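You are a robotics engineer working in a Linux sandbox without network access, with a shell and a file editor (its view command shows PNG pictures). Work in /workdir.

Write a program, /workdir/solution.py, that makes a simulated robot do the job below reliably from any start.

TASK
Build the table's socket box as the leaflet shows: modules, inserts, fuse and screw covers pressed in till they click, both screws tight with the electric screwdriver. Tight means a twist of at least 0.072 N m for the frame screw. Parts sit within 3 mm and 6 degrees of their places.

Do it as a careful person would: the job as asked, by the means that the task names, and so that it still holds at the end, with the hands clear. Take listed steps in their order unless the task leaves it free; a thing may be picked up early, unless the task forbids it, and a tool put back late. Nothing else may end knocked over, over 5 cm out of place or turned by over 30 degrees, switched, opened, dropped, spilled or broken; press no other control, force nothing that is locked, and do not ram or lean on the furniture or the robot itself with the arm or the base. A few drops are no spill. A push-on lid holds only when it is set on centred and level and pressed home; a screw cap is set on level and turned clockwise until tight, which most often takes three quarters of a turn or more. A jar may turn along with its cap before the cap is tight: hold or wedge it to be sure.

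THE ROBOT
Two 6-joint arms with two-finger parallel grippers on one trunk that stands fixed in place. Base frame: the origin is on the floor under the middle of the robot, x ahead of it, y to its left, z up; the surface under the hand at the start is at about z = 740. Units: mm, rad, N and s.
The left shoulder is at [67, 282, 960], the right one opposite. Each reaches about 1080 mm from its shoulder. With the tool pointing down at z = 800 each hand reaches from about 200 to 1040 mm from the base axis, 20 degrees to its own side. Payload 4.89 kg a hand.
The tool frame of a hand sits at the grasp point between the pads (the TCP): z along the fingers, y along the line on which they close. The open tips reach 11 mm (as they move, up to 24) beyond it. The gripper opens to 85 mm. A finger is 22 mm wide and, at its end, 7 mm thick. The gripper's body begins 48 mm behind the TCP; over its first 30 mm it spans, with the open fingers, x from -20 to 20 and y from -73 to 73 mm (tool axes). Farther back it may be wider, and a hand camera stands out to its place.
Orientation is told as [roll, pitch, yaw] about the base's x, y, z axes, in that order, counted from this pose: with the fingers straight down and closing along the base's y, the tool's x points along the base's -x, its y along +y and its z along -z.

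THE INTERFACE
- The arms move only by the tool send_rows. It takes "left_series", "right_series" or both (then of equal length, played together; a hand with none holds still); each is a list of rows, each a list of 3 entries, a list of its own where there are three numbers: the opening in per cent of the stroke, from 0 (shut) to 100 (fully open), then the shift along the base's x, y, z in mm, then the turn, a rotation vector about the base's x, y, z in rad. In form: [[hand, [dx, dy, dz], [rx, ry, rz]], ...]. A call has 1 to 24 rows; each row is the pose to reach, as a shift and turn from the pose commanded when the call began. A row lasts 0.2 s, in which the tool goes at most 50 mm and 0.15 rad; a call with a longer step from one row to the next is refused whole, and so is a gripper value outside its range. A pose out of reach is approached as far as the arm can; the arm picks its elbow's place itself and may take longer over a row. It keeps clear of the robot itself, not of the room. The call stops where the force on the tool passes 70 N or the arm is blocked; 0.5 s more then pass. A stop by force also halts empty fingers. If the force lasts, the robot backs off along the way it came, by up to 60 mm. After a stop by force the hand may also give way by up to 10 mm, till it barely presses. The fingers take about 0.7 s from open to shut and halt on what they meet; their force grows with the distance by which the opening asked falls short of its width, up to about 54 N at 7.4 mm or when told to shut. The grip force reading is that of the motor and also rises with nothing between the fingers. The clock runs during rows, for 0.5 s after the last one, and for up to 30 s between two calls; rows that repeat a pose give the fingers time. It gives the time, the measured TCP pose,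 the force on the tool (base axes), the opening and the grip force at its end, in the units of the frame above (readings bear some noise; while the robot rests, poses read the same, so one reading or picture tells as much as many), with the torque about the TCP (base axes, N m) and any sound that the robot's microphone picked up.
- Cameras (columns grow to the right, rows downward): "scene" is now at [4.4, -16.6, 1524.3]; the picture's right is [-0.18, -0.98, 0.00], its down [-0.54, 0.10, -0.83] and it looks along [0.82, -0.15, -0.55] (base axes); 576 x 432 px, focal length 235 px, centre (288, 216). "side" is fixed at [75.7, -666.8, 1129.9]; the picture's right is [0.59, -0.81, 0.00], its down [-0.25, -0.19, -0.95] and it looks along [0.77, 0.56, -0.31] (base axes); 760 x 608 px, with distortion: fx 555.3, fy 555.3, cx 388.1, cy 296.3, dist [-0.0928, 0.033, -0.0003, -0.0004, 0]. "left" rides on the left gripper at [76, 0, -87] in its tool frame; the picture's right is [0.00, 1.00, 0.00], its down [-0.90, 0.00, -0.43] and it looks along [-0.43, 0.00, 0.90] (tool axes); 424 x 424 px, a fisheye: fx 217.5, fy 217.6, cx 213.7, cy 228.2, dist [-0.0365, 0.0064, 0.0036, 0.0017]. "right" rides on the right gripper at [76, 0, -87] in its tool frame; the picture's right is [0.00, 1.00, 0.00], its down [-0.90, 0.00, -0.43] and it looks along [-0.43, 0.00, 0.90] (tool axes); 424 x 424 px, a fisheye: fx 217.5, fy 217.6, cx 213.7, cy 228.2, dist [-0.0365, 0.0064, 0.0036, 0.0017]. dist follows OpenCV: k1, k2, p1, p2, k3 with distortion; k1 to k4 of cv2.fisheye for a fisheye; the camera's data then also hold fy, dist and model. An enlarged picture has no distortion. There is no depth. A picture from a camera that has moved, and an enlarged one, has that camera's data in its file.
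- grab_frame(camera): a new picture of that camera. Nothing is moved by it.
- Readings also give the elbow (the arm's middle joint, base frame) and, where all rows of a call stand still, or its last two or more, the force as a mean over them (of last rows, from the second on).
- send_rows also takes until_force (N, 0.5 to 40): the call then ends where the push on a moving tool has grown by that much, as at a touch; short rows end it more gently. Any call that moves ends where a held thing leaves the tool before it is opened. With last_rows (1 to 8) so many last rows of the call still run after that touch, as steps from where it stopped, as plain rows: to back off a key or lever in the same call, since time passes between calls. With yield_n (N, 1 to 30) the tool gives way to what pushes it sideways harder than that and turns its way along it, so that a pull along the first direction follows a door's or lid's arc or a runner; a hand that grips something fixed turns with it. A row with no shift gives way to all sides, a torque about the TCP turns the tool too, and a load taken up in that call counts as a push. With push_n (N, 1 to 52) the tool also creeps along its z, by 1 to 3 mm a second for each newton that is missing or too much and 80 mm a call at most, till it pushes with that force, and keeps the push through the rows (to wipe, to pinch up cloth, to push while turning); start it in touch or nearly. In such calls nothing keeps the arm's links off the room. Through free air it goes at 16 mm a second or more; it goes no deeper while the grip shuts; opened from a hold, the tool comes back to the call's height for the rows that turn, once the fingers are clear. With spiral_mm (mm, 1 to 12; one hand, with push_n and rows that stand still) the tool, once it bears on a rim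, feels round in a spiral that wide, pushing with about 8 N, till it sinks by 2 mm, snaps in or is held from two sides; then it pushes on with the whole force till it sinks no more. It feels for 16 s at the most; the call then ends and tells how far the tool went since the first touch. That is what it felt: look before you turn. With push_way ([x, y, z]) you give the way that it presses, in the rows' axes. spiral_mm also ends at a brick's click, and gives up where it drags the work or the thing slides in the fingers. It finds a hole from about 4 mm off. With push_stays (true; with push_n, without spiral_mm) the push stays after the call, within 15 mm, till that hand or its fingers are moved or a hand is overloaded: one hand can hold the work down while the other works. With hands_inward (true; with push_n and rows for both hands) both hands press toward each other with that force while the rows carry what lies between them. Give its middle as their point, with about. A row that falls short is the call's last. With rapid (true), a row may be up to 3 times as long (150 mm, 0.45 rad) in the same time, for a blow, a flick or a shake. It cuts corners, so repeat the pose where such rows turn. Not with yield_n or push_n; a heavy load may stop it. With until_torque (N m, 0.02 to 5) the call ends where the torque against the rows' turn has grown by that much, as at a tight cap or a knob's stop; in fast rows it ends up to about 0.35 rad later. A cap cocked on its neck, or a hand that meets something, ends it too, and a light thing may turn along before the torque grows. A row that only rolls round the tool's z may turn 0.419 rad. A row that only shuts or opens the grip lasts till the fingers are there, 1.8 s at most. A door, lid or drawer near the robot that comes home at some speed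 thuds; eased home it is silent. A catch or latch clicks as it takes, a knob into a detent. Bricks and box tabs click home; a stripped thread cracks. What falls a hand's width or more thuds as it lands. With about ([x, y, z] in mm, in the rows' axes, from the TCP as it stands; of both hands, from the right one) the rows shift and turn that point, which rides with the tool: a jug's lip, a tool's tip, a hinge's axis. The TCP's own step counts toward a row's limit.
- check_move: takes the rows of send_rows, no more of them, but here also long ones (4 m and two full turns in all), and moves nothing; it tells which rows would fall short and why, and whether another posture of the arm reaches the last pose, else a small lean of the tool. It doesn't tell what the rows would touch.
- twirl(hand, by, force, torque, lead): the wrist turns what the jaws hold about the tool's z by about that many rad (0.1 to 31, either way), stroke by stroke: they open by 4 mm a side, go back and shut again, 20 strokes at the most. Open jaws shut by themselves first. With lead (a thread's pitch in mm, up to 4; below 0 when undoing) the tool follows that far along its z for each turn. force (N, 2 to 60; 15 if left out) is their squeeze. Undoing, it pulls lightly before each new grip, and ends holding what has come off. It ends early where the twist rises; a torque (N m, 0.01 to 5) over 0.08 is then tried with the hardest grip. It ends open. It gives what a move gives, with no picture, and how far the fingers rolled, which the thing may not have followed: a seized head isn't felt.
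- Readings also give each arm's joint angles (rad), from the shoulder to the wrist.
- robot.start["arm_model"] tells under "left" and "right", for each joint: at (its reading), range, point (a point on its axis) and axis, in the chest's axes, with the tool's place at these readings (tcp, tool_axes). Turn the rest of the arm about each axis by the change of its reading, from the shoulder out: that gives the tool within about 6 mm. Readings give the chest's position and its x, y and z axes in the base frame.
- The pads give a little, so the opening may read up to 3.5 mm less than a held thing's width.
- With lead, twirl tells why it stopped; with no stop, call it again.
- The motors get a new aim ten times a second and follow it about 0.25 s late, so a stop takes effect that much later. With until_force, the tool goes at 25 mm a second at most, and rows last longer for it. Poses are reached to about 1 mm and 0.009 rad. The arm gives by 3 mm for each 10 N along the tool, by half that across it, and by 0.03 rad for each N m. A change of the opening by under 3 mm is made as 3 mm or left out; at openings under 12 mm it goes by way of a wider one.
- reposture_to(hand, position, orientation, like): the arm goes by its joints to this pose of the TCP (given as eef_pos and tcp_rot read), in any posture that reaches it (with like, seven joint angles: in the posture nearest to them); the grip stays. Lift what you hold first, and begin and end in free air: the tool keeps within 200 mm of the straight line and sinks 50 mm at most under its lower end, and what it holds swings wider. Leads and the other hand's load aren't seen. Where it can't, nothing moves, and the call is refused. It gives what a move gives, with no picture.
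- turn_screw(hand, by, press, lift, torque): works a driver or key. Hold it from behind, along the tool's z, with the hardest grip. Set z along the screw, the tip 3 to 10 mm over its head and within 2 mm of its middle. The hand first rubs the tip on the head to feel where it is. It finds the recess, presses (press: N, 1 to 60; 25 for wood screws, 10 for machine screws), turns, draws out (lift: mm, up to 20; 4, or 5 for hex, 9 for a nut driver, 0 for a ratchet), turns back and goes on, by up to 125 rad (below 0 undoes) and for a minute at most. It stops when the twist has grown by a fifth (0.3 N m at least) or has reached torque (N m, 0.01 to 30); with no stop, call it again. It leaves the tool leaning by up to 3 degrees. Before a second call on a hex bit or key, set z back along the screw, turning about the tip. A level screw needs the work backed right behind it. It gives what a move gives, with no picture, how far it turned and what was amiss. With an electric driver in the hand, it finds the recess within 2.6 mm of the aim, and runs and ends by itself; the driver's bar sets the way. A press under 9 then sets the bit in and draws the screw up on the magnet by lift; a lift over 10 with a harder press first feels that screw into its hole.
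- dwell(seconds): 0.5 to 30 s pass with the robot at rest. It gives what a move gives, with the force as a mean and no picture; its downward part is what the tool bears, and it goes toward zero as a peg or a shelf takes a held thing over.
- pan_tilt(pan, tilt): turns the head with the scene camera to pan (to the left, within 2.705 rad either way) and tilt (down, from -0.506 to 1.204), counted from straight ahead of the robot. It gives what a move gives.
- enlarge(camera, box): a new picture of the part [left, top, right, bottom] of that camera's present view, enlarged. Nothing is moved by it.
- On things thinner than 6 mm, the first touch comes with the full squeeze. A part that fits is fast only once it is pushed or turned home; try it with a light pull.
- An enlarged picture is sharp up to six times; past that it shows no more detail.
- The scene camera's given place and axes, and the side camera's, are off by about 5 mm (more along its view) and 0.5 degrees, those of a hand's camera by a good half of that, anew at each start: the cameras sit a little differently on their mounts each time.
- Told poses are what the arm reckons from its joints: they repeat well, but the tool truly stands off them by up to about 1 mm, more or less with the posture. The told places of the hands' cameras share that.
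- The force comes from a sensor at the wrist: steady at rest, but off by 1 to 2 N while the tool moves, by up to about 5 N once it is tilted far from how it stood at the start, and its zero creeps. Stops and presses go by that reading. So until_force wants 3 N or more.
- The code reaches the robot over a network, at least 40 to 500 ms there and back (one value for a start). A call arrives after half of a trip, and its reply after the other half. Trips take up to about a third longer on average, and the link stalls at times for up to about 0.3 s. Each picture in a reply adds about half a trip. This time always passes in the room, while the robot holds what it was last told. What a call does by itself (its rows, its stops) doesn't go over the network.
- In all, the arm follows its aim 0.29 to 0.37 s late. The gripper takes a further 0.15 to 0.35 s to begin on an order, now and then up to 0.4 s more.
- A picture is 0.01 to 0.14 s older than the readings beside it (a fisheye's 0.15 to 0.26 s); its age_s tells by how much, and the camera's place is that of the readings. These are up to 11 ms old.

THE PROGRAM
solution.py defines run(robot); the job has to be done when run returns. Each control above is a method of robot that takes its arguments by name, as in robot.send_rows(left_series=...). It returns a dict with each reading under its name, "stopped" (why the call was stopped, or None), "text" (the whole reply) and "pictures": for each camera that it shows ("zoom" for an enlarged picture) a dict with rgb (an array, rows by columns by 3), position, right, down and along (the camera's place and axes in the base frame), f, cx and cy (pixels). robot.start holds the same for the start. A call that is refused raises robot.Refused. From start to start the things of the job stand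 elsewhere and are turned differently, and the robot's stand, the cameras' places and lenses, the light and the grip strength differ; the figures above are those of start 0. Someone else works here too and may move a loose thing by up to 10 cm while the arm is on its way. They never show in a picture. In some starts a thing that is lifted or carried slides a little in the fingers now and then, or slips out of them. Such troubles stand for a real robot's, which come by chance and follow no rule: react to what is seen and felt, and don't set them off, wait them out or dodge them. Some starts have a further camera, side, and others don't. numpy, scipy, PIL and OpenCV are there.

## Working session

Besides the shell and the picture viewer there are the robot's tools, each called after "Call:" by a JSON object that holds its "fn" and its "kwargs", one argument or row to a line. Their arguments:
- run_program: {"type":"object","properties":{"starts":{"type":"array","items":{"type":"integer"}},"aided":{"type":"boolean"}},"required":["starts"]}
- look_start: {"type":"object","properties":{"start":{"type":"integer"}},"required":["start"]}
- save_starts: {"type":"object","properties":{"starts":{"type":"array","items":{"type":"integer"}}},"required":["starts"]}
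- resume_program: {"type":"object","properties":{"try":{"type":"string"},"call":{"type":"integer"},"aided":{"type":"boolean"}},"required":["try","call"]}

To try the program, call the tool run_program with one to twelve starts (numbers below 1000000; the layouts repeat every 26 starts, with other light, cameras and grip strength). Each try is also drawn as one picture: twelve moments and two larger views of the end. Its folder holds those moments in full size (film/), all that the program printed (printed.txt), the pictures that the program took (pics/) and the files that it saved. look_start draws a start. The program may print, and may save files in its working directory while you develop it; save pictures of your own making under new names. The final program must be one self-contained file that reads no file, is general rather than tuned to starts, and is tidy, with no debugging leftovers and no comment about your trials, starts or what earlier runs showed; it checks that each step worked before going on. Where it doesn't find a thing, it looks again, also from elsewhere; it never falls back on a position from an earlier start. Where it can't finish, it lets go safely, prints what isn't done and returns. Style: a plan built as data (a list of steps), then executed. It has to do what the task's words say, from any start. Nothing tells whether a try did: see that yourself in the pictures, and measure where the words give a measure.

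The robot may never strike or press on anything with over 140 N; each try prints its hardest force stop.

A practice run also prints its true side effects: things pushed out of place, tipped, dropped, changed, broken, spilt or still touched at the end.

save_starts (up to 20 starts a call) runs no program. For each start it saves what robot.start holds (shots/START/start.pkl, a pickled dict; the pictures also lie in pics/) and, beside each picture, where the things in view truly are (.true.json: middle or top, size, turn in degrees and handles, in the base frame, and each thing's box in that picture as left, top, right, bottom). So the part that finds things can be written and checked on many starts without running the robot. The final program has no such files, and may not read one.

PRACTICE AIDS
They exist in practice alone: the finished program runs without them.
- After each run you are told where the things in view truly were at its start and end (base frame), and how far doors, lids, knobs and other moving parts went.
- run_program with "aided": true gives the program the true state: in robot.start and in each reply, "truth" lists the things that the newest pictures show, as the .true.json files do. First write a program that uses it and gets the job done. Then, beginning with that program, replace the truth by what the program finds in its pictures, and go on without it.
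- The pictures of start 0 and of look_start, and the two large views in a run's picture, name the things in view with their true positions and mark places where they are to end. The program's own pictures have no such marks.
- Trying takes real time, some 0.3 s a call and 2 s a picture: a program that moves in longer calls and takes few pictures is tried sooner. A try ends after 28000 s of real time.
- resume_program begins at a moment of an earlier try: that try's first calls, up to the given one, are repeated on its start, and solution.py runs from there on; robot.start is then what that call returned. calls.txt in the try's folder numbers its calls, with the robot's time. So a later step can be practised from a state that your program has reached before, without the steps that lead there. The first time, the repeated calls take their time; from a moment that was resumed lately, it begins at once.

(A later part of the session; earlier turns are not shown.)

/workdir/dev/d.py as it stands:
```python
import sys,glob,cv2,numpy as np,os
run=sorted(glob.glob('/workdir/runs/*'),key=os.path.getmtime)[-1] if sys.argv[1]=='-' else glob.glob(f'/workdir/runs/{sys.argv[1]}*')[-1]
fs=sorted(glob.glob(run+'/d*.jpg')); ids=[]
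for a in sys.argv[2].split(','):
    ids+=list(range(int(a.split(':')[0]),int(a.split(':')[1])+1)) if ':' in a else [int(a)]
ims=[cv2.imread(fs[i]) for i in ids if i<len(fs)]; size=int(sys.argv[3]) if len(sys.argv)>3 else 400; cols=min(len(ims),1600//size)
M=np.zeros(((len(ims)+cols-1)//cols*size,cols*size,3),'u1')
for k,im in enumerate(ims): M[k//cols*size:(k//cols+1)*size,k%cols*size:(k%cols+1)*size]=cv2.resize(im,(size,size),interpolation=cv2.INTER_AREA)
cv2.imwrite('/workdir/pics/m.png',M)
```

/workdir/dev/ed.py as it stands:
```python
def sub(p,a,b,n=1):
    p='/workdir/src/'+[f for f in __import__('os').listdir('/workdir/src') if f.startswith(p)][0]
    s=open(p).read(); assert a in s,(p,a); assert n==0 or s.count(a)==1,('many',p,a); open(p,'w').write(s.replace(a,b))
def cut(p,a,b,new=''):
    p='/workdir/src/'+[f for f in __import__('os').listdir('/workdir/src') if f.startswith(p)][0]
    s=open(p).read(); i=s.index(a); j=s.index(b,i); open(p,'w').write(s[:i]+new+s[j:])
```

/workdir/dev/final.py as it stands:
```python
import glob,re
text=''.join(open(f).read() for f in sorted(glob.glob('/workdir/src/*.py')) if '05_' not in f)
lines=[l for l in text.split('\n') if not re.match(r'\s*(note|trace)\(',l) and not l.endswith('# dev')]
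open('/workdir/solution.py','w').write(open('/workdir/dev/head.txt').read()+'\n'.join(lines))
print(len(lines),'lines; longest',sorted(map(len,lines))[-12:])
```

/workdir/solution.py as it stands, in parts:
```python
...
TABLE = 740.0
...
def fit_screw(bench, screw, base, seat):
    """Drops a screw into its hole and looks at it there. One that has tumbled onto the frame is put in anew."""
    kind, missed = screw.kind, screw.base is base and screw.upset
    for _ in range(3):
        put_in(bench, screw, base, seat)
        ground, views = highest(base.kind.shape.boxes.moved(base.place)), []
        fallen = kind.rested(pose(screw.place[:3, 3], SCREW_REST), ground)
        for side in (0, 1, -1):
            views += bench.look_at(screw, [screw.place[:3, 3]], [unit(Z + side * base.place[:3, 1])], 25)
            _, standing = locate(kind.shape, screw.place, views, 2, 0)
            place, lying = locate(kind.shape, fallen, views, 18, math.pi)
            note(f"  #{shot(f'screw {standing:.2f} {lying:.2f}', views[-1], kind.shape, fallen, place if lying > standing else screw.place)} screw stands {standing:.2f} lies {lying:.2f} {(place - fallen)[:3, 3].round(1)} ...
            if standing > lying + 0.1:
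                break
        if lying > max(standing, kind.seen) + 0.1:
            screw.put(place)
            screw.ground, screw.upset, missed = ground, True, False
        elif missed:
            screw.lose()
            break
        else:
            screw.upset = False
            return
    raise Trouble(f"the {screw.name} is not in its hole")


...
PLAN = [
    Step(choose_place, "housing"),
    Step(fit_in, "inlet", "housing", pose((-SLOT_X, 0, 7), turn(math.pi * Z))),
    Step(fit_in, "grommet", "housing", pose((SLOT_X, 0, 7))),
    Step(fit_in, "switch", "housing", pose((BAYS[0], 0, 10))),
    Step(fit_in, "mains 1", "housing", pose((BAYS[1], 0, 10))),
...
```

Call:
{"fn": "resume_program", "kwargs": {
  "try": "runs/086_start132",
  "call": 657,
  "aided": true
}}

```text
start 132: the program ran to its end; ended at 1588 s after 134 calls; force stops 0; side effects: none; picture: runs/101_start132/film.png
truly, at the start (base frame, mm): socket box housing middle [809.0, -59.0, 760.0], turned -87.0 degrees; power inlet middle [946.0, -172.0, 753.0], turned 34.0 degrees; cable grommet middle [816.0, -545.0, 753.0], turned 95.0 degrees; trim frame middle [710.0, -100.0, 745.0], turned -90.0 degrees; switch module middle [726.0, 185.0, 763.0], turned -118.0 degrees; mains module middle [962.0, 56.0, 762.0], turned -17.0 degrees; mains module middle [793.0, 338.0, 762.0], turned 81.0 degrees; charger module middle [1004.0, 316.0, 762.0], turned -125.0 degrees; grey jack carrier middle [800.0, 234.0, 762.0], turned 92.0 degrees; beige jack carrier middle [952.0, -23.0, 762.0], turned -5.0 degrees; blue network insert middle [658.0, -595.0, 747.0], turned -86.0 degrees; yellow network insert middle [652.0, -146.0, 747.0], turned 46.0 degrees; purple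 video insert middle [653.0, -259.0, 747.0], turned 77.0 degrees; green audio insert middle [707.0, -419.0, 747.0], turned 54.0 degrees; fuse carrier middle [805.0, -494.0, 746.0], turned -163.0 degrees; frame screw middle [645.0, -45.0, 744.0], turned 137.0 degrees
truly, at the end (base frame, mm): socket box housing middle [809.0, -59.0, 760.0], turned -87.0 degrees; power inlet middle [799.0, 114.0, 767.0], turned 93.0 degrees; cable grommet middle [819.0, -232.0, 767.0], turned -86.0 degrees; trim frame middle [809.0, -60.0, 785.0], turned -87.0 degrees; switch module middle [802.0, 63.0, 771.0], turned -87.0 degrees; mains module middle [808.0, -35.0, 770.0], turned -87.0 degrees; mains module middle [805.0, 14.0, 770.0], turned -87.0 degrees; charger module middle [810.0, -84.0, 770.0], turned 93.0 degrees; grey jack carrier middle [813.0, -133.0, 770.0], turned -87.0 degrees; beige jack carrier middle [816.0, -182.0, 770.0], turned -87.0 degrees; blue network insert middle [813.0, -122.0, 782.0], turned -85.0 degrees; yellow network insert middle [814.0, -143.0, 782.0], turned -86.0 degrees; purple video insert middle [815.0, -171.0, 782.0], turned -85.0 degrees; green audio insert middle [817.0, -192.0, 782.0], turned -88.0 degrees; fuse carrier middle [803.0, 52.0, 784.0], turned -128.0 degrees; frame screw middle [818.0, -214.0, 789.0], turned -27.0 degrees
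[([824.0, -216.0, 794.0], -92.0, 76)]
  #0 screw stands 0.54 lies 0.60 [ 6.8 -1.9  0. ]
  #1 screw stands 0.48 lies 0.63 [ 6.1 -1.3 -0.7]
  #2 screw stands 0.41 lies 0.62 [ 7.  -1.2 -0.6]
  #3 inspect screw 1 0.74 lead 2.0 [0.4 0.1 0.1] true-est [-0.5  0.2 -0.3] tilt 76/81
  #4 round screw 1 0.68 lead 2.6 [-0.5  0.1 -1.1] true-est [0.4 0.2 0.8] tilt 76/81
screw 1: r w9 -9>-9 c4.2 via [ 734. -280.] z0
  #8 confirm screw 1 0.63 [-0.4  0.1  0.1]
  take: touched None floor 53.0 force [-1. -1. -0.]
  take: width 8.4 force [-1. -0.  1.] seat [-0.2  0.   0.5]
  #9 held 0.37 [ 0.2 -0.2  0.2] 0.0 true-est [ 0.  -1.1 -0.6] tilt 79/81
  set down True 0.3
  #10 inspect screw 1 0.55 lead 2.2 [ 0.  -0.5  0. ] true-est [-0.1 -0.4 -0.8] tilt 81/81
  #11 round screw 1 0.60 lead 3.1 [ 0.4 -1.6 -1.5] true-est [-0.5  0.6  0.7] tilt 81/81
screw 1: r w9 51>-30 c2.0
  #15 confirm screw 1 0.56 [-0.5  0.8  0.1]
  take: touched -0.0 floor 1.0 force [-0. -1.  4.]
  take: width 8.7 force [-0. -1.  3.] seat [-0.1 -0.  -0.3]
  #16 held 0.65 [-0.4 -0.3 -0.2] -1.2 true-est [-0.   1.2  0.2] tilt 1/1
  #17 confirm housing 0.65 [ 0.4  0.3 -0.8]
  base 0.61 [-0.3  0.4  0.1]
  line up [ 0.08  0.74 -0.53] 0.019
  in: touched False sunk 5.0 of 5.2 force [-2. -1.  1.] 
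  #18 screw stands 0.93 lies 0.48 [-0.5  2.9 -0. ]
fit screw the screw 1 True [([818.0, -214.0, 789.0], -27.0, 0)]
  #19 inspect screw 2 0.61 lead 2.3 [ 1.6 -0.  -0.1] 
screw 2: r w9 -6>-6 c4.0 via [734.   8.] z0
  #20 confirm screw 2 0.70 [-1.3  0.9 -0.1]
  take: touched -0.5 floor 1.6 force [-1.  0.  1.]
  take: width 8.7 force [-1. -1. -0.] seat [ 0.1  0.2 -0.8]
  #21 held 0.65 [-0.6  0.2 -0.3] 0.0 
  set down True -0.8
  #22 inspect screw 2 0.46 lead 0.6 [-2.6 -1.8 -0.2] 
  #23 round screw 2 0.60 lead 2.9 [-0.9 -0.1  0.1] 
screw 2: l w9 51>-30 c2.0
  #27 confirm screw 2 0.62 [1.1 1.3 0.2]
  take: touched 0.2 floor 1.0 force [1. 1. 1.]
  take: width 8.7 force [0. 1. 1.] seat [-0.2 -0.3 -1. ]
  #28 held 0.69 [-0.5 -0.3 -0.2] -0.0 
  #29 confirm housing 0.78 [ 1.1  0.8 -0.6]
  base 0.64 [-0.2 -0.3  0.1]
  line up [-1.88  0.64 -0.22] 0.019
  #30 held 0.69 [-0.  -0.1  0. ] -0.0 
  #31 confirm housing 0.80 [-0.6 -0.1 -0.6]
  base 0.64 [-0. -0.  0.]
  line up [-0.18  0.19 -0.53] 0.005
  in: touched False sunk 3.8 of 4.7 force [-0.  1.  0.] 
  push 0: sunk 5.8 moved [ 0.4  0.4 -2.1]  
  #32 screw stands 0.81 lies 0.45 [-0.8 -3.9  0. ]
fit screw the screw 2 True []
```

```bash
cd /workdir; python3 dev/d.py 101_start132 0,2,18,32 380; cat > /tmp/e.py <<'EOF'
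exec(open('/workdir/dev/ed.py').read())
sub('70', 'if lying > max(standing, kind.seen) + 0.1:', 'if lying > max(standing, kind.seen + 0.1):')
EOF
python3 /tmp/e.py; python3 dev/final.py; python3 dev/unused.py; awk 'length>120{print FILENAME": "FNR": "$0}' solution.py; grep -n -i "note\|debug\|trace\|dev" solution.py
```

```text
2644 lines; longest [119, 119, 119, 119, 119, 119, 120, 120, 120, 120, 121, 121]
unused name run
attrs never read set()
undefined set()
solution.py: 1506:         """Whether it has clicked home, by what was last heard of its catch: a snap as it took, or a pop as it let go."""
solution.py: 1640:             speck = thing.kind is KINDS["screw"] and thing.ground > TABLE       # only a close look tells it from the box
```

View /workdir/pics/m.png

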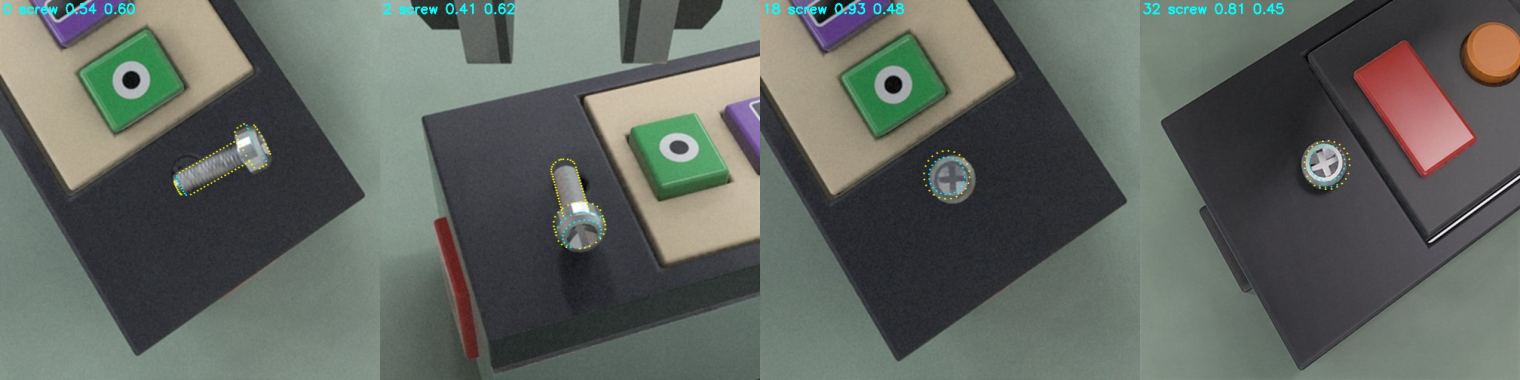

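```bash
cd /workdir; cat > /tmp/e.py <<'EOF'
exec(open('/workdir/dev/ed.py').read())
sub('55', '''"""Whether it has clicked home, by what was last heard of its catch: a snap as it took, or a pop as it let go."""''', '''"""Whether it is home, by what was last heard of its catch: a snap as it took, or a pop as it let go."""''')
sub('55', '''thing.ground > TABLE       # only a close look tells it from the box''', '''thing.ground > TABLE      # on the box, it shows only from close by''')
EOF
python3 /tmp/e.py; python3 dev/final.py; python3 dev/unused.py; awk 'length>120{print FILENAME": "FNR": "$0}' solution.py; python3 -c "
import ast;ast.parse(open('solution.py').read())
exec(open('solution.py').read()); print(len(PLAN), PLAN[15], '|', PLAN[20])"; head -40 solution.py; cp solution.py dev/final_102.py; grep -n "open(\|pickle\|truth" solution.py
```

```text
2644 lines; longest [119, 119, 119, 119, 119, 119, 119, 120, 120, 120, 120, 120]
unused name run
attrs never read set()
undefined set()
22 fit screw the screw 1 | fit cover the cover 1
"""Builds the table's socket box as its leaflet shows.

The hands' cameras look the table over, and a model of each part is laid over the pictures to
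find it. Each part is then taken, turned over on the table if need be, lined up over its place
by sight, put in by feel and pressed till it clicks. The screws are driven till the electric
driver's clutch clicks. The steps are listed in PLAN, at the end of the file; a step that goes
wrong is tried again after a new look at the table.
"""

import itertools
import math
from collections import Counter
from contextlib import suppress
from dataclasses import dataclass, field
from functools import lru_cache

import cv2
import numpy as np
from scipy.optimize import differential_evolution
from scipy.spatial.transform import Rotation

cv2.setNumThreads(1)

# ----------------------------------------------------------------------------
# Geometry: poses are 4 x 4 matrices in the base frame, in mm and rad
# ----------------------------------------------------------------------------

X, Y, Z = np.eye(3)
TABLE = 740.0


class Trouble(Exception):
    """A step did not go as planned; the caller may look again and retry."""


def unit(v):
    v = np.asarray(v, float)
    return v / np.maximum(np.linalg.norm(v, axis=-1, keepdims=True), 1e-12)
```

Call:
{"fn": "run_program", "kwargs": {
  "starts": [134,135,136,137,138,139,140,141,142,143,144,145],
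  "aided": false
}}

```text
start 134: the program ran to its end; ended at 1969 s after 880 calls; force stops 0; side effects: none; picture: runs/102_start134/film.png
truly, at the start (base frame, mm): socket box housing middle [831.0, -35.0, 760.0], turned -89.0 degrees; power inlet middle [713.0, -422.0, 753.0], turned 106.0 degrees; cable grommet middle [1006.0, -28.0, 753.0], turned -12.0 degrees; trim frame middle [702.0, 71.0, 745.0], turned -82.0 degrees; switch module middle [950.0, 147.0, 763.0], turned -178.0 degrees; mains module middle [775.0, 350.0, 762.0], turned 153.0 degrees; mains module middle [906.0, 387.0, 762.0], turned -160.0 degrees; charger module middle [986.0, 373.0, 762.0], turned -88.0 degrees; grey jack carrier middle [857.0, 206.0, 762.0], turned 28.0 degrees; beige jack carrier middle [969.0, 241.0, 762.0], turned -8.0 degrees; blue network insert middle [734.0, -493.0, 747.0], turned 10.0 degrees; yellow network insert middle [664.0, -450.0, 747.0], turned 174.0 degrees; purple video insert middle [888.0, -422.0, 747.0], turned 175.0 degrees; green audio insert middle [767.0, -425.0, 747.0], turned -169.0 degrees; fuse carrier middle [652.0, -293.0, 746.0], turned 151.0 degrees; frame screw middle [897.0, -124.0, 744.0], turned 178.0 degrees
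truly, at the end (base frame, mm): socket box housing middle [830.0, -34.0, 760.0], turned -88.0 degrees; power inlet middle [825.0, 139.0, 767.0], turned 92.0 degrees; cable grommet middle [835.0, -208.0, 767.0], turned -88.0 degrees; trim frame middle [830.0, -35.0, 785.0], turned -88.0 degrees; switch module middle [827.0, 88.0, 772.0], turned -88.0 degrees; mains module middle [828.0, 39.0, 770.0], turned 91.0 degrees; mains module middle [829.0, -10.0, 770.0], turned 92.0 degrees; charger module middle [831.0, -59.0, 770.0], turned -88.0 degrees; grey jack carrier middle [832.0, -108.0, 770.0], turned -88.0 degrees; beige jack carrier middle [834.0, -157.0, 771.0], turned -88.0 degrees; blue network insert middle [832.0, -97.0, 782.0], turned 92.0 degrees; yellow network insert middle [833.0, -118.0, 782.0], turned -89.0 degrees; purple video insert middle [833.0, -147.0, 783.0], turned -89.0 degrees; green audio insert middle [834.0, -168.0, 783.0], turned -88.0 degrees; fuse carrier middle [827.0, 77.0, 784.0], turned -163.0 degrees; frame screw middle [826.0, 120.0, 785.0], turned 79.0 degrees
The socket box is built.

start 135: the program ran to its end; ended at 1995 s after 898 calls; force stops 0; side effects: none; picture: runs/102_start135/film.png
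truly, at the start (base frame, mm): socket box housing middle [811.0, -48.0, 760.0], turned -96.0 degrees; power inlet middle [736.0, -331.0, 753.0], turned 111.0 degrees; cable grommet middle [926.0, -140.0, 753.0], turned -71.0 degrees; trim frame middle [701.0, -32.0, 745.0], turned -88.0 degrees; switch module middle [910.0, 160.0, 763.0], turned 161.0 degrees; mains module middle [932.0, 29.0, 762.0], turned 122.0 degrees; mains module middle [808.0, 285.0, 762.0], turned -163.0 degrees; charger module middle [749.0, 421.0, 762.0], turned 76.0 degrees; grey jack carrier middle [707.0, 285.0, 762.0], turned 101.0 degrees; beige jack carrier middle [982.0, 314.0, 762.0], turned -47.0 degrees; blue network insert middle [888.0, -188.0, 747.0], turned 123.0 degrees; yellow network insert middle [707.0, -276.0, 747.0], turned -119.0 degrees; purple video insert middle [659.0, -292.0, 747.0], turned 28.0 degrees; green audio insert middle [774.0, -560.0, 747.0], turned 161.0 degrees; fuse carrier middle [757.0, -512.0, 746.0], turned -59.0 degrees; frame screw middle [691.0, -440.0, 744.0], turned 167.0 degrees
truly, at the end (base frame, mm): socket box housing middle [811.0, -48.0, 760.0], turned -96.0 degrees; power inlet middle [830.0, 124.0, 767.0], turned 84.0 degrees; cable grommet middle [792.0, -221.0, 767.0], turned -96.0 degrees; trim frame middle [812.0, -48.0, 785.0], turned -96.0 degrees; switch module middle [825.0, 73.0, 771.0], turned -96.0 degrees; mains module middle [819.0, 25.0, 770.0], turned 84.0 degrees; mains module middle [814.0, -24.0, 770.0], turned 83.0 degrees; charger module middle [808.0, -73.0, 770.0], turned 84.0 degrees; grey jack carrier middle [803.0, -121.0, 770.0], turned -97.0 degrees; beige jack carrier middle [798.0, -170.0,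 770.0], turned -96.0 degrees; blue network insert middle [804.0, -111.0, 782.0], turned -94.0 degrees; yellow network insert middle [802.0, -132.0, 782.0], turned -98.0 degrees; purple video insert middle [799.0, -160.0, 782.0], turned 84.0 degrees; green audio insert middle [796.0, -181.0, 782.0], turned -95.0 degrees; fuse carrier middle [823.0, 62.0, 784.0], turned -82.0 degrees; frame screw middle [794.0, -202.0, 785.0], turned 78.0 degrees
The socket box is built.

start 136: the program ran to its end; ended at 1853 s after 913 calls; force stops 0; side effects: none; picture: runs/102_start136/film.png
truly, at the start (base frame, mm): socket box housing middle [796.0, 59.0, 760.0], turned -94.0 degrees; power inlet middle [922.0, -59.0, 753.0], turned 177.0 degrees; cable grommet middle [709.0, -197.0, 753.0], turned -30.0 degrees; trim frame middle [710.0, 50.0, 745.0], turned -90.0 degrees; switch module middle [854.0, 348.0, 763.0], turned -163.0 degrees; mains module middle [669.0, 453.0, 762.0], turned 22.0 degrees; mains module middle [919.0, 504.0, 762.0], turned -17.0 degrees; charger module middle [888.0, 236.0, 762.0], turned 167.0 degrees; grey jack carrier middle [756.0, 309.0, 762.0], turned 27.0 degrees; beige jack carrier middle [751.0, 417.0, 762.0], turned -163.0 degrees; blue network insert middle [657.0, -360.0, 747.0], turned 164.0 degrees; yellow network insert middle [653.0, 29.0, 747.0], turned 171.0 degrees; purple video insert middle [746.0, -362.0, 747.0], turned 128.0 degrees; green audio insert middle [909.0, -5.0, 747.0], turned -148.0 degrees; fuse carrier middle [729.0, -267.0, 746.0], turned 6.0 degrees; frame screw middle [655.0, -110.0, 744.0], turned -58.0 degrees
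truly, at the end (base frame, mm): socket box housing middle [791.0, 59.0, 760.0], turned -92.0 degrees; power inlet middle [798.0, 233.0, 767.0], turned 88.0 degrees; cable grommet middle [784.0, -114.0, 767.0], turned -92.0 degrees; trim frame middle [791.0, 60.0, 785.0], turned 88.0 degrees; switch module middle [795.0, 182.0, 771.0], turned -92.0 degrees; mains module middle [794.0, 133.0, 770.0], turned -92.0 degrees; mains module middle [792.0, 84.0, 770.0], turned -92.0 degrees; charger module middle [790.0, 35.0, 770.0], turned 88.0 degrees; grey jack carrier middle [788.0, -14.0, 770.0], turned -92.0 degrees; beige jack carrier middle [786.0, -63.0, 770.0], turned -92.0 degrees; blue network insert middle [788.0, -4.0, 782.0], turned 88.0 degrees; yellow network insert middle [788.0, -25.0, 782.0], turned -92.0 degrees; purple video insert middle [787.0, -53.0, 782.0], turned 88.0 degrees; green audio insert middle [786.0, -73.0, 782.0], turned -92.0 degrees; fuse carrier middle [795.0, 171.0, 784.0], turned -77.0 degrees; frame screw middle [785.0, -95.0, 785.0], turned 96.0 degrees
The socket box is built.

start 137: the program ran to its end; ended at 1878 s after 974 calls; force stops 0; side effects: none; picture: runs/102_start137/film.png
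truly, at the start (base frame, mm): socket box housing middle [797.0, -79.0, 760.0], turned -88.0 degrees; power inlet middle [697.0, -376.0, 753.0], turned 156.0 degrees; cable grommet middle [914.0, -336.0, 753.0], turned -57.0 degrees; trim frame middle [684.0, -103.0, 745.0], turned 95.0 degrees; switch module middle [905.0, 184.0, 763.0], turned 35.0 degrees; mains module middle [800.0, 305.0, 762.0], turned 14.0 degrees; mains module middle [923.0, 326.0, 762.0], turned 16.0 degrees; charger module middle [935.0, 97.0, 762.0], turned -63.0 degrees; grey jack carrier middle [725.0, 309.0, 762.0], turned -108.0 degrees; beige jack carrier middle [698.0, 152.0, 762.0], turned -161.0 degrees; blue network insert middle [861.0, -565.0, 747.0], turned 145.0 degrees; yellow network insert middle [877.0, -414.0, 747.0], turned 51.0 degrees; purple video insert middle [718.0, -522.0, 747.0], turned 17.0 degrees; green audio insert middle [918.0, -202.0, 747.0], turned 69.0 degrees; fuse carrier middle [769.0, -463.0, 746.0], turned 77.0 degrees; frame screw middle [896.0, -139.0, 744.0], turned -15.0 degrees
truly, at the end (base frame, mm): socket box housing middle [796.0, -82.0, 760.0], turned -89.0 degrees; power inlet middle [791.0, 92.0, 767.0], turned 91.0 degrees; cable grommet middle [800.0, -255.0, 767.0], turned -89.0 degrees; trim frame middle [796.0, -81.0, 785.0], turned 91.0 degrees; switch module middle [793.0, 41.0, 771.0], turned -89.0 degrees; mains module middle [795.0, -57.0, 770.0], turned -88.0 degrees; mains module middle [794.0, -8.0, 770.0], turned -88.0 degrees; charger module middle [796.0, -106.0, 770.0], turned -89.0 degrees; grey jack carrier middle [797.0, -155.0, 770.0], turned -89.0 degrees; beige jack carrier middle [798.0, -204.0, 770.0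], turned -89.0 degrees; blue network insert middle [797.0, -145.0, 782.0], turned -89.0 degrees; yellow network insert middle [798.0, -166.0, 782.0], turned -89.0 degrees; purple video insert middle [798.0, -194.0, 782.0], turned -88.0 degrees; green audio insert middle [799.0, -215.0, 782.0], turned -90.0 degrees; fuse carrier middle [793.0, 30.0, 784.0], turned -73.0 degrees; frame screw middle [799.0, -237.0, 785.0], turned 78.0 degrees
fit in the inlet: the inlet is not where it was
The socket box is built.

start 138: the program ran to its end; ended at 1831 s after 923 calls; force stops 0; side effects: none; picture: runs/102_start138/film.png
truly, at the start (base frame, mm): socket box housing middle [782.0, 17.0, 760.0], turned 78.0 degrees; power inlet middle [735.0, -316.0, 753.0], turned 14.0 degrees; cable grommet middle [910.0, -397.0, 753.0], turned -100.0 degrees; trim frame middle [655.0, 40.0, 745.0], turned -85.0 degrees; switch module middle [852.0, 258.0, 763.0], turned -145.0 degrees; mains module middle [693.0, 500.0, 762.0], turned 21.0 degrees; mains module middle [870.0, 498.0, 762.0], turned 80.0 degrees; charger module middle [799.0, 396.0, 762.0], turned 11.0 degrees; grey jack carrier middle [925.0, 311.0, 762.0], turned -89.0 degrees; beige jack carrier middle [748.0, 273.0, 762.0], turned -45.0 degrees; blue network insert middle [886.0, -103.0, 747.0], turned -162.0 degrees; yellow network insert middle [760.0, -422.0, 747.0], turned 97.0 degrees; purple video insert middle [674.0, -425.0, 747.0], turned -173.0 degrees; green audio insert middle [769.0, -265.0, 747.0], turned 12.0 degrees; fuse carrier middle [977.0, -184.0, 746.0], turned -165.0 degrees; frame screw middle [959.0, 60.0, 744.0], turned 138.0 degrees
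truly, at the end (base frame, mm): socket box housing middle [782.0, 17.0, 760.0], turned 78.0 degrees; power inlet middle [746.0, -153.0, 767.0], turned -102.0 degrees; cable grommet middle [818.0, 187.0, 767.0], turned 77.0 degrees; trim frame middle [782.0, 17.0, 785.0], turned -102.0 degrees; switch module middle [756.0, -103.0, 771.0], turned 77.0 degrees; mains module middle [766.0, -55.0, 770.0], turned -102.0 degrees; mains module middle [777.0, -7.0, 770.0], turned -102.0 degrees; charger module middle [787.0, 41.0, 770.0], turned -102.0 degrees; grey jack carrier middle [797.0, 89.0, 770.0], turned 78.0 degrees; beige jack carrier middle [808.0, 137.0, 770.0], turned 78.0 degrees; blue network insert middle [795.0, 78.0, 782.0], turned -102.0 degrees; yellow network insert middle [799.0, 99.0, 782.0], turned -101.0 degrees; purple video insert middle [805.0, 126.0, 782.0], turned 77.0 degrees; green audio insert middle [810.0, 147.0, 782.0], turned 76.0 degrees; fuse carrier middle [758.0, -92.0, 785.0], turned 119.0 degrees; screw cover middle [815.0, 169.0, 797.0], turned -57.0 degrees
fit in the mains 1: the mains 1 is not where it was
The socket box is built.

start 139: the program ran to its end; ended at 1900 s after 943 calls; force stops 0; side effects: none; picture: runs/102_start139/film.png
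truly, at the start (base frame, mm): socket box housing middle [830.0, 100.0, 760.0], turned -90.0 degrees; power inlet middle [900.0, -25.0, 753.0], turned 106.0 degrees; cable grommet middle [683.0, -248.0, 753.0], turned -3.0 degrees; trim frame middle [710.0, 100.0, 745.0], turned -90.0 degrees; switch module middle [766.0, 374.0, 763.0], turned 75.0 degrees; mains module middle [945.0, 163.0, 762.0], turned 178.0 degrees; mains module middle [1033.0, 467.0, 762.0], turned 101.0 degrees; charger module middle [931.0, 34.0, 762.0], turned 171.0 degrees; grey jack carrier middle [672.0, 426.0, 762.0], turned 96.0 degrees; beige jack carrier middle [665.0, 342.0, 762.0], turned -14.0 degrees; blue network insert middle [691.0, -322.0, 747.0], turned -101.0 degrees; yellow network insert middle [754.0, -224.0, 747.0], turned -178.0 degrees; purple video insert middle [680.0, -127.0, 747.0], turned 170.0 degrees; green audio insert middle [875.0, -320.0, 747.0], turned 24.0 degrees; fuse carrier middle [643.0, -174.0, 746.0], turned -149.0 degrees; frame screw middle [624.0, -226.0, 743.0], turned 157.0 degrees
truly, at the end (base frame, mm): socket box housing middle [830.0, 100.0, 760.0], turned -90.0 degrees; power inlet middle [830.0, 273.0, 767.0], turned 90.0 degrees; cable grommet middle [829.0, -74.0, 767.0], turned -90.0 degrees; trim frame middle [830.0, 100.0, 785.0], turned -90.0 degrees; switch module middle [830.0, 222.0, 771.0], turned -90.0 degrees; mains module middle [830.0, 173.0, 770.0], turned 90.0 degrees; mains module middle [830.0, 124.0, 770.0], turned 90.0 degrees; charger module middle [830.0, 75.0, 770.0], turned -90.0 degrees; grey jack carrier middle [829.0, 26.0, 770.0], turned -90.0 degrees; beige jack carrier middle [829.0, -23.0, 770.0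], turned -90.0 degrees; blue network insert middle [829.0, 37.0, 782.0], turned 90.0 degrees; yellow network insert middle [829.0, 16.0, 782.0], turned -92.0 degrees; purple video insert middle [829.0, -12.0, 782.0], turned 89.0 degrees; green audio insert middle [829.0, -33.0, 782.0], turned -90.0 degrees; fuse carrier middle [830.0, 211.0, 784.0], turned 75.0 degrees; frame screw middle [829.0, -55.0, 785.0], turned 137.0 degrees
fit in the charger: the charger is not where it was
The socket box is built.

start 140: the program ran to its end; ended at 2321 s after 963 calls; force stops 0; side effects: none; picture: runs/102_start140/film.png
truly, at the start (base frame, mm): socket box housing middle [868.0, -61.0, 760.0], turned -107.0 degrees; power inlet middle [677.0, -366.0, 753.0], turned 74.0 degrees; cable grommet middle [765.0, -387.0, 753.0], turned -14.0 degrees; trim frame middle [710.0, -50.0, 745.0], turned -90.0 degrees; switch module middle [676.0, 417.0, 763.0], turned 154.0 degrees; mains module middle [797.0, 247.0, 762.0], turned 100.0 degrees; mains module middle [840.0, 403.0, 762.0], turned -117.0 degrees; charger module middle [876.0, 285.0, 762.0], turned 56.0 degrees; grey jack carrier middle [678.0, 284.0, 762.0], turned 29.0 degrees; beige jack carrier middle [823.0, 168.0, 762.0], turned -112.0 degrees; blue network insert middle [756.0, -457.0, 747.0], turned 135.0 degrees; yellow network insert middle [764.0, -91.0, 747.0], turned 80.0 degrees; purple video insert middle [688.0, -295.0, 747.0], turned -53.0 degrees; green audio insert middle [681.0, -463.0, 747.0], turned 9.0 degrees; fuse carrier middle [862.0, -438.0, 746.0], turned 128.0 degrees; frame screw middle [722.0, -353.0, 744.0], turned 41.0 degrees
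truly, at the end (base frame, mm): socket box housing middle [866.0, -63.0, 760.0], turned -108.0 degrees; power inlet middle [918.0, 103.0, 767.0], turned 72.0 degrees; cable grommet middle [814.0, -228.0, 767.0], turned -108.0 degrees; trim frame middle [866.0, -63.0, 785.0], turned -107.0 degrees; switch module middle [903.0, 54.0, 771.0], turned -107.0 degrees; mains module middle [888.0, 7.0, 770.0], turned 72.0 degrees; mains module middle [873.0, -39.0, 770.0], turned -107.0 degrees; charger module middle [858.0, -86.0, 770.0], turned 73.0 degrees; grey jack carrier middle [843.0, -133.0, 770.0], turned -108.0 degrees; beige jack carrier middle [829.0, -179.0, 770.0], turned -108.0 degrees; blue network insert middle [847.0, -123.0, 782.0], turned -108.0 degrees; yellow network insert middle [840.0, -143.0, 782.0], turned 70.0 degrees; purple video insert middle [832.0, -169.0, 782.0], turned 73.0 degrees; green audio insert middle [825.0, -189.0, 782.0], turned -108.0 degrees; fuse carrier middle [899.0, 44.0, 784.0], turned -92.0 degrees; frame screw middle [912.0, 85.0, 785.0], turned 7.0 degrees
fit in the green insert: the right arm did not get through (stopped in row 16 (right hand): the held thing left the tool; the commanded pose is now the measured one)
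The socket box is built.

start 141: the program ran to its end; ended at 2334 s after 956 calls; force stops 0; side effects: none; picture: runs/102_start141/film.png
truly, at the start (base frame, mm): socket box housing middle [831.0, 51.0, 760.0], turned -92.0 degrees; power inlet middle [995.0, -2.0, 753.0], turned -53.0 degrees; cable grommet middle [662.0, -221.0, 753.0], turned 67.0 degrees; trim frame middle [675.0, 171.0, 745.0], turned 89.0 degrees; switch module middle [965.0, 292.0, 763.0], turned 137.0 degrees; mains module middle [834.0, 276.0, 762.0], turned 95.0 degrees; mains module middle [998.0, 188.0, 762.0], turned 70.0 degrees; charger module middle [927.0, 488.0, 762.0], turned -50.0 degrees; grey jack carrier middle [739.0, 447.0, 762.0], turned -51.0 degrees; beige jack carrier middle [851.0, 367.0, 762.0], turned -85.0 degrees; blue network insert middle [822.0, -369.0, 747.0], turned 34.0 degrees; yellow network insert middle [922.0, -121.0, 747.0], turned -80.0 degrees; purple video insert middle [772.0, -269.0, 747.0], turned 21.0 degrees; green audio insert middle [722.0, -71.0, 747.0], turned -39.0 degrees; fuse carrier middle [744.0, -329.0, 746.0], turned -92.0 degrees; frame screw middle [627.0, -117.0, 744.0], turned -164.0 degrees
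truly, at the end (base frame, mm): socket box housing middle [832.0, 51.0, 760.0], turned -92.0 degrees; power inlet middle [838.0, 225.0, 767.0], turned 88.0 degrees; cable grommet middle [826.0, -122.0, 767.0], turned -92.0 degrees; trim frame middle [833.0, 51.0, 785.0], turned 88.0 degrees; switch module middle [837.0, 174.0, 771.0], turned -92.0 degrees; mains module middle [833.0, 76.0, 770.0], turned 88.0 degrees; mains module middle [835.0, 125.0, 770.0], turned 88.0 degrees; charger module middle [831.0, 27.0, 771.0], turned -92.0 degrees; grey jack carrier middle [830.0, -22.0, 770.0], turned -92.0 degrees; beige jack carrier middle [828.0, -71.0, 770.0], turned -92.0 degrees; blue network insert middle [830.0, -12.0, 782.0], turned 88.0 degrees; yellow network insert middle [829.0, -33.0, 782.0], turned 89.0 degrees; purple video insert middle [828.0, -61.0, 782.0], turned 87.0 degrees; green audio insert middle [827.0, -82.0, 782.0], turned -94.0 degrees; fuse carrier middle [836.0, 163.0, 784.0], turned -153.0 degrees; frame screw middle [838.0, 206.0, 785.0], turned 6.0 degrees
fit carrier the grey carrier: the left arm did not get through (stopped in row 16 (left hand): the held thing left the tool; the commanded pose is now the measured one)
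The socket box is built.

start 142: the program ran to its end; ended at 2111 s after 1048 calls; force stops 0; side effects: none; picture: runs/102_start142/film.png
truly, at the start (base frame, mm): socket box housing middle [838.0, 79.0, 760.0], turned -88.0 degrees; power inlet middle [647.0, -462.0, 753.0], turned -84.0 degrees; cable grommet middle [997.0, -358.0, 753.0], turned -169.0 degrees; trim frame middle [696.0, 136.0, 745.0], turned -92.0 degrees; switch module middle [742.0, 421.0, 763.0], turned -146.0 degrees; mains module middle [819.0, 404.0, 762.0], turned -94.0 degrees; mains module middle [952.0, 439.0, 762.0], turned 69.0 degrees; charger module middle [938.0, 98.0, 762.0], turned -132.0 degrees; grey jack carrier middle [651.0, 433.0, 762.0], turned 149.0 degrees; beige jack carrier middle [898.0, 322.0, 762.0], turned 93.0 degrees; blue network insert middle [899.0, -320.0, 747.0], turned -1.0 degrees; yellow network insert middle [735.0, -219.0, 747.0], turned -68.0 degrees; purple video insert middle [753.0, -142.0, 747.0], turned 173.0 degrees; green audio insert middle [734.0, -347.0, 747.0], turned -5.0 degrees; fuse carrier middle [664.0, -327.0, 746.0], turned -91.0 degrees; frame screw middle [775.0, 19.0, 744.0], turned -126.0 degrees
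truly, at the end (base frame, mm): socket box housing middle [838.0, 79.0, 760.0], turned -88.0 degrees; power inlet middle [831.0, 252.0, 767.0], turned 92.0 degrees; cable grommet middle [845.0, -95.0, 767.0], turned -88.0 degrees; trim frame middle [838.0, 79.0, 785.0], turned -88.0 degrees; switch module middle [833.0, 201.0, 771.0], turned -88.0 degrees; mains module middle [837.0, 104.0, 770.0], turned 92.0 degrees; mains module middle [835.0, 152.0, 770.0], turned -88.0 degrees; charger module middle [839.0, 55.0, 770.0], turned -88.0 degrees; grey jack carrier middle [841.0, 6.0, 770.0], turned -88.0 degrees; beige jack carrier middle [843.0, -43.0, 770.0], turned -88.0 degrees; blue network insert middle [841.0, 16.0, 782.0], turned -89.0 degrees; yellow network insert middle [842.0, -5.0, 782.0], turned -88.0 degrees; purple video insert middle [843.0, -33.0, 782.0], turned -89.0 degrees; green audio insert middle [844.0, -54.0, 782.0], turned -88.0 degrees; fuse carrier middle [834.0, 190.0, 784.0], turned -147.0 degrees; frame screw middle [832.0, 234.0, 785.0], turned 13.0 degrees
fit in the inlet: the inlet is not where it was
fit carrier the grey carrier: the left arm did not get through (stopped in row 11 (left hand): the held thing left the tool; the commanded pose is now the measured one)
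fit carrier the beige carrier: the left arm did not get through (stopped in row 13 (left hand): the held thing left the tool; the commanded pose is now the measured one)
The socket box is built.

start 143: the program ran to its end; ended at 1987 s after 946 calls; force stops 0; side effects: none; picture: runs/102_start143/film.png
truly, at the start (base frame, mm): socket box housing middle [836.0, 3.0, 760.0], turned -92.0 degrees; power inlet middle [655.0, -305.0, 753.0], turned 28.0 degrees; cable grommet middle [738.0, -291.0, 753.0], turned -125.0 degrees; trim frame middle [673.0, -5.0, 745.0], turned -86.0 degrees; switch module middle [671.0, 236.0, 763.0], turned -155.0 degrees; mains module middle [928.0, 268.0, 762.0], turned -30.0 degrees; mains module middle [1036.0, 366.0, 762.0], turned -56.0 degrees; charger module middle [867.0, 349.0, 762.0], turned -109.0 degrees; grey jack carrier middle [756.0, 373.0, 762.0], turned 19.0 degrees; beige jack carrier middle [925.0, 88.0, 762.0], turned -35.0 degrees; blue network insert middle [881.0, -321.0, 747.0], turned 97.0 degrees; yellow network insert middle [973.0, -351.0, 747.0], turned -51.0 degrees; purple video insert middle [943.0, -180.0, 747.0], turned 96.0 degrees; green audio insert middle [741.0, -232.0, 747.0], turned -52.0 degrees; fuse carrier middle [956.0, -30.0, 746.0], turned 4.0 degrees; frame screw middle [945.0, 20.0, 744.0], turned 123.0 degrees
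truly, at the end (base frame, mm): socket box housing middle [838.0, 6.0, 760.0], turned -92.0 degrees; power inlet middle [844.0, 179.0, 767.0], turned 88.0 degrees; cable grommet middle [831.0, -168.0, 767.0], turned -92.0 degrees; trim frame middle [837.0, 6.0, 785.0], turned -92.0 degrees; switch module middle [842.0, 128.0, 771.0], turned -92.0 degrees; mains module middle [840.0, 79.0, 770.0], turned -92.0 degrees; mains module middle [838.0, 30.0, 770.0], turned -92.0 degrees; charger module middle [837.0, -19.0, 770.0], turned 88.0 degrees; grey jack carrier middle [835.0, -68.0, 770.0], turned -92.0 degrees; beige jack carrier middle [833.0, -117.0, 770.0], turned -92.0 degrees; blue network insert middle [835.0, -57.0, 782.0], turned -93.0 degrees; yellow network insert middle [834.0, -78.0, 782.0], turned -91.0 degrees; purple video insert middle [834.0, -106.0, 782.0], turned 87.0 degrees; green audio insert middle [833.0, -127.0, 782.0], turned -92.0 degrees; fuse carrier middle [842.0, 117.0, 784.0], turned -103.0 degrees; frame screw middle [843.0, 160.0, 785.0], turned 45.0 degrees
The socket box is built.

start 144: the program ran to its end; ended at 1161 s after 621 calls; force stops 0; side effects: none; picture: runs/102_start144/film.png
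truly, at the start (base frame, mm): socket box housing middle [815.0, -22.0, 760.0], turned 91.0 degrees; power inlet middle [648.0, -281.0, 753.0], turned -176.0 degrees; cable grommet middle [643.0, -394.0, 753.0], turned 153.0 degrees; trim frame middle [731.0, -16.0, 745.0], turned -89.0 degrees; switch module middle [939.0, 121.0, 763.0], turned 86.0 degrees; mains module middle [782.0, 239.0, 762.0], turned 102.0 degrees; mains module middle [878.0, 367.0, 762.0], turned 45.0 degrees; charger module middle [712.0, 442.0, 762.0], turned -115.0 degrees; grey jack carrier middle [853.0, 267.0, 762.0], turned 21.0 degrees; beige jack carrier middle [765.0, 366.0, 762.0], turned -110.0 degrees; blue network insert middle [901.0, -424.0, 747.0], turned 54.0 degrees; yellow network insert middle [879.0, 52.0, 747.0], turned -144.0 degrees; purple video insert middle [948.0, -77.0, 747.0], turned -130.0 degrees; green audio insert middle [880.0, -102.0, 747.0], turned -132.0 degrees; fuse carrier middle [651.0, -158.0, 746.0], turned 29.0 degrees; frame screw middle [642.0, -117.0, 743.0], turned -145.0 degrees
truly, at the end (base frame, mm): socket box housing middle [815.0, -22.0, 760.0], turned 91.0 degrees; power inlet middle [819.0, -196.0, 767.0], turned -89.0 degrees; cable grommet middle [811.0, 151.0, 767.0], turned 91.0 degrees; trim frame middle [731.0, -16.0, 745.0], turned -89.0 degrees; switch module middle [818.0, -144.0, 771.0], turned 92.0 degrees; mains module middle [817.0, -95.0, 770.0], turned -88.0 degrees; mains module middle [816.0, -47.0, 770.0], turned -89.0 degrees; charger module middle [814.0, 2.0, 770.0], turned 91.0 degrees; grey jack carrier middle [813.0, 51.0, 770.0], turned 91.0 degrees; beige jack carrier middle [765.0, 366.0, 762.0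], turned -110.0 degrees; blue network insert middle [899.0, 320.0, 753.0], turned 178.0 degrees; yellow network insert middle [879.0, 52.0, 747.0], turned -144.0 degrees; purple video insert middle [725.0, 149.0, 758.0], turned 89.0 degrees; green audio insert middle [880.0, -102.0, 747.0], turned -132.0 degrees; fuse carrier middle [651.0, -158.0, 746.0], turned 29.0 degrees; frame screw middle [642.0, -117.0, 743.0], turned -145.0 degrees
fit in the inlet: the right arm did not get through (stopped in row 10 (right hand): the held thing left the tool; the commanded pose is now the measured one)
fit carrier the grey carrier: the left arm did not get through (stopped in row 8 (left hand): the held thing left the tool; the commanded pose is now the measured one)
fit carrier the beige carrier: the right arm did not get through (stopped in row 20 (right hand): the held thing left the tool; the commanded pose is now the measured one)
fit carrier the beige carrier: the fingers did not get down to the purple insert
fit carrier the beige carrier: the purple insert is not in sight
fit carrier the beige carrier: the fingers did not get down to the purple insert
fit carrier the beige carrier: the purple insert is not in sight
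fit carrier the beige carrier: the fingers did not get down to the purple insert
Not done: fit carrier the beige carrier; fit in the fuse; fit in the blue insert; fit in the yellow insert; fit in the purple insert; fit in the green insert; fit in the frame; fit screw the screw 1; fit screw the screw 2; tighten the screw 1; tighten the screw 2; put in the driver; fit cover the cover 1; fit cover the cover 2

start 145: the program ran to its end; ended at 2188 s after 928 calls; force stops 0; side effects: none; picture: runs/102_start145/film.png
truly, at the start (base frame, mm): socket box housing middle [812.0, 65.0, 760.0], turned 91.0 degrees; power inlet middle [645.0, 38.0, 753.0], turned 109.0 degrees; cable grommet middle [728.0, -328.0, 753.0], turned 150.0 degrees; trim frame middle [731.0, 39.0, 745.0], turned -91.0 degrees; switch module middle [946.0, 483.0, 763.0], turned 102.0 degrees; mains module middle [920.0, 213.0, 762.0], turned -165.0 degrees; mains module middle [921.0, 356.0, 762.0], turned 6.0 degrees; charger module middle [842.0, 387.0, 762.0], turned -12.0 degrees; grey jack carrier middle [731.0, 455.0, 762.0], turned 103.0 degrees; beige jack carrier middle [747.0, 304.0, 762.0], turned 5.0 degrees; blue network insert middle [685.0, -188.0, 747.0], turned 44.0 degrees; yellow network insert middle [931.0, 2.0, 747.0], turned 18.0 degrees; purple video insert middle [902.0, -55.0, 747.0], turned 54.0 degrees; green audio insert middle [732.0, -235.0, 747.0], turned 158.0 degrees; fuse carrier middle [877.0, -379.0, 746.0], turned -52.0 degrees; frame screw middle [867.0, -462.0, 743.0], turned -119.0 degrees
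truly, at the end (base frame, mm): socket box housing middle [812.0, 63.0, 760.0], turned 91.0 degrees; power inlet middle [814.0, -111.0, 767.0], turned -90.0 degrees; cable grommet middle [811.0, 236.0, 767.0], turned 90.0 degrees; trim frame middle [812.0, 63.0, 785.0], turned -90.0 degrees; switch module middle [813.0, -60.0, 771.0], turned 91.0 degrees; mains module middle [813.0, -11.0, 770.0], turned 90.0 degrees; mains module middle [813.0, 38.0, 770.0], turned -89.0 degrees; charger module middle [812.0, 87.0, 770.0], turned -89.0 degrees; grey jack carrier middle [812.0, 136.0, 770.0], turned 91.0 degrees; beige jack carrier middle [811.0, 185.0, 770.0], turned 90.0 degrees; blue network insert middle [812.0, 126.0, 782.0], turned 90.0 degrees; yellow network insert middle [812.0, 147.0, 782.0], turned 91.0 degrees; purple video insert middle [811.0, 175.0, 782.0], turned -88.0 degrees; green audio insert middle [811.0, 196.0, 782.0], turned -89.0 degrees; fuse carrier middle [813.0, -49.0, 784.0], turned -74.0 degrees; frame screw middle [814.0, -92.0, 785.0], turned 124.0 degrees
fit in the mains 1: the mains 1 is not where it was
The socket box is built.
```

```bash
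cd /workdir; ls runs/102_start134 runs/102_start134/film; cmp solution.py dev/final_102.py && echo same; for s in 134 135 136 137 138 139 140 141 142 143 145; do echo "== $s"; tail -c 600 runs/102_start$s/calls.txt | tail -3 | cut -c1-200; done 2>/dev/null | head -12; ls runs/102_start134/pics | tail -8
```

```text
runs/102_start134:
calls.txt
film
film.png
pics
printed.txt
solution.py

runs/102_start134/film:
00_0s.png
01_73s.png
02_114s.png
03_197s.png
04_310s.png
05_482s.png
06_663s.png
07_915s.png
08_1126s.png
09_1390s.png
10_1627s.png
11_1969s.png
same
== 134
878 1963.7 s send_rows
879 1965.3 s send_rows
880 1969.1 s send_rows
== 135
896 1989.4 s send_rows
897 1991.1 s send_rows
898 1994.8 s send_rows
== 136
911 1848.5 s send_rows
912 1850.0 s send_rows
913 1853.2 s send_rows
906_zoom.json
906_zoom.png
910_zoom.json
910_zoom.png
921_zoom.json
921_zoom.png
923_zoom.json
923_zoom.png
```

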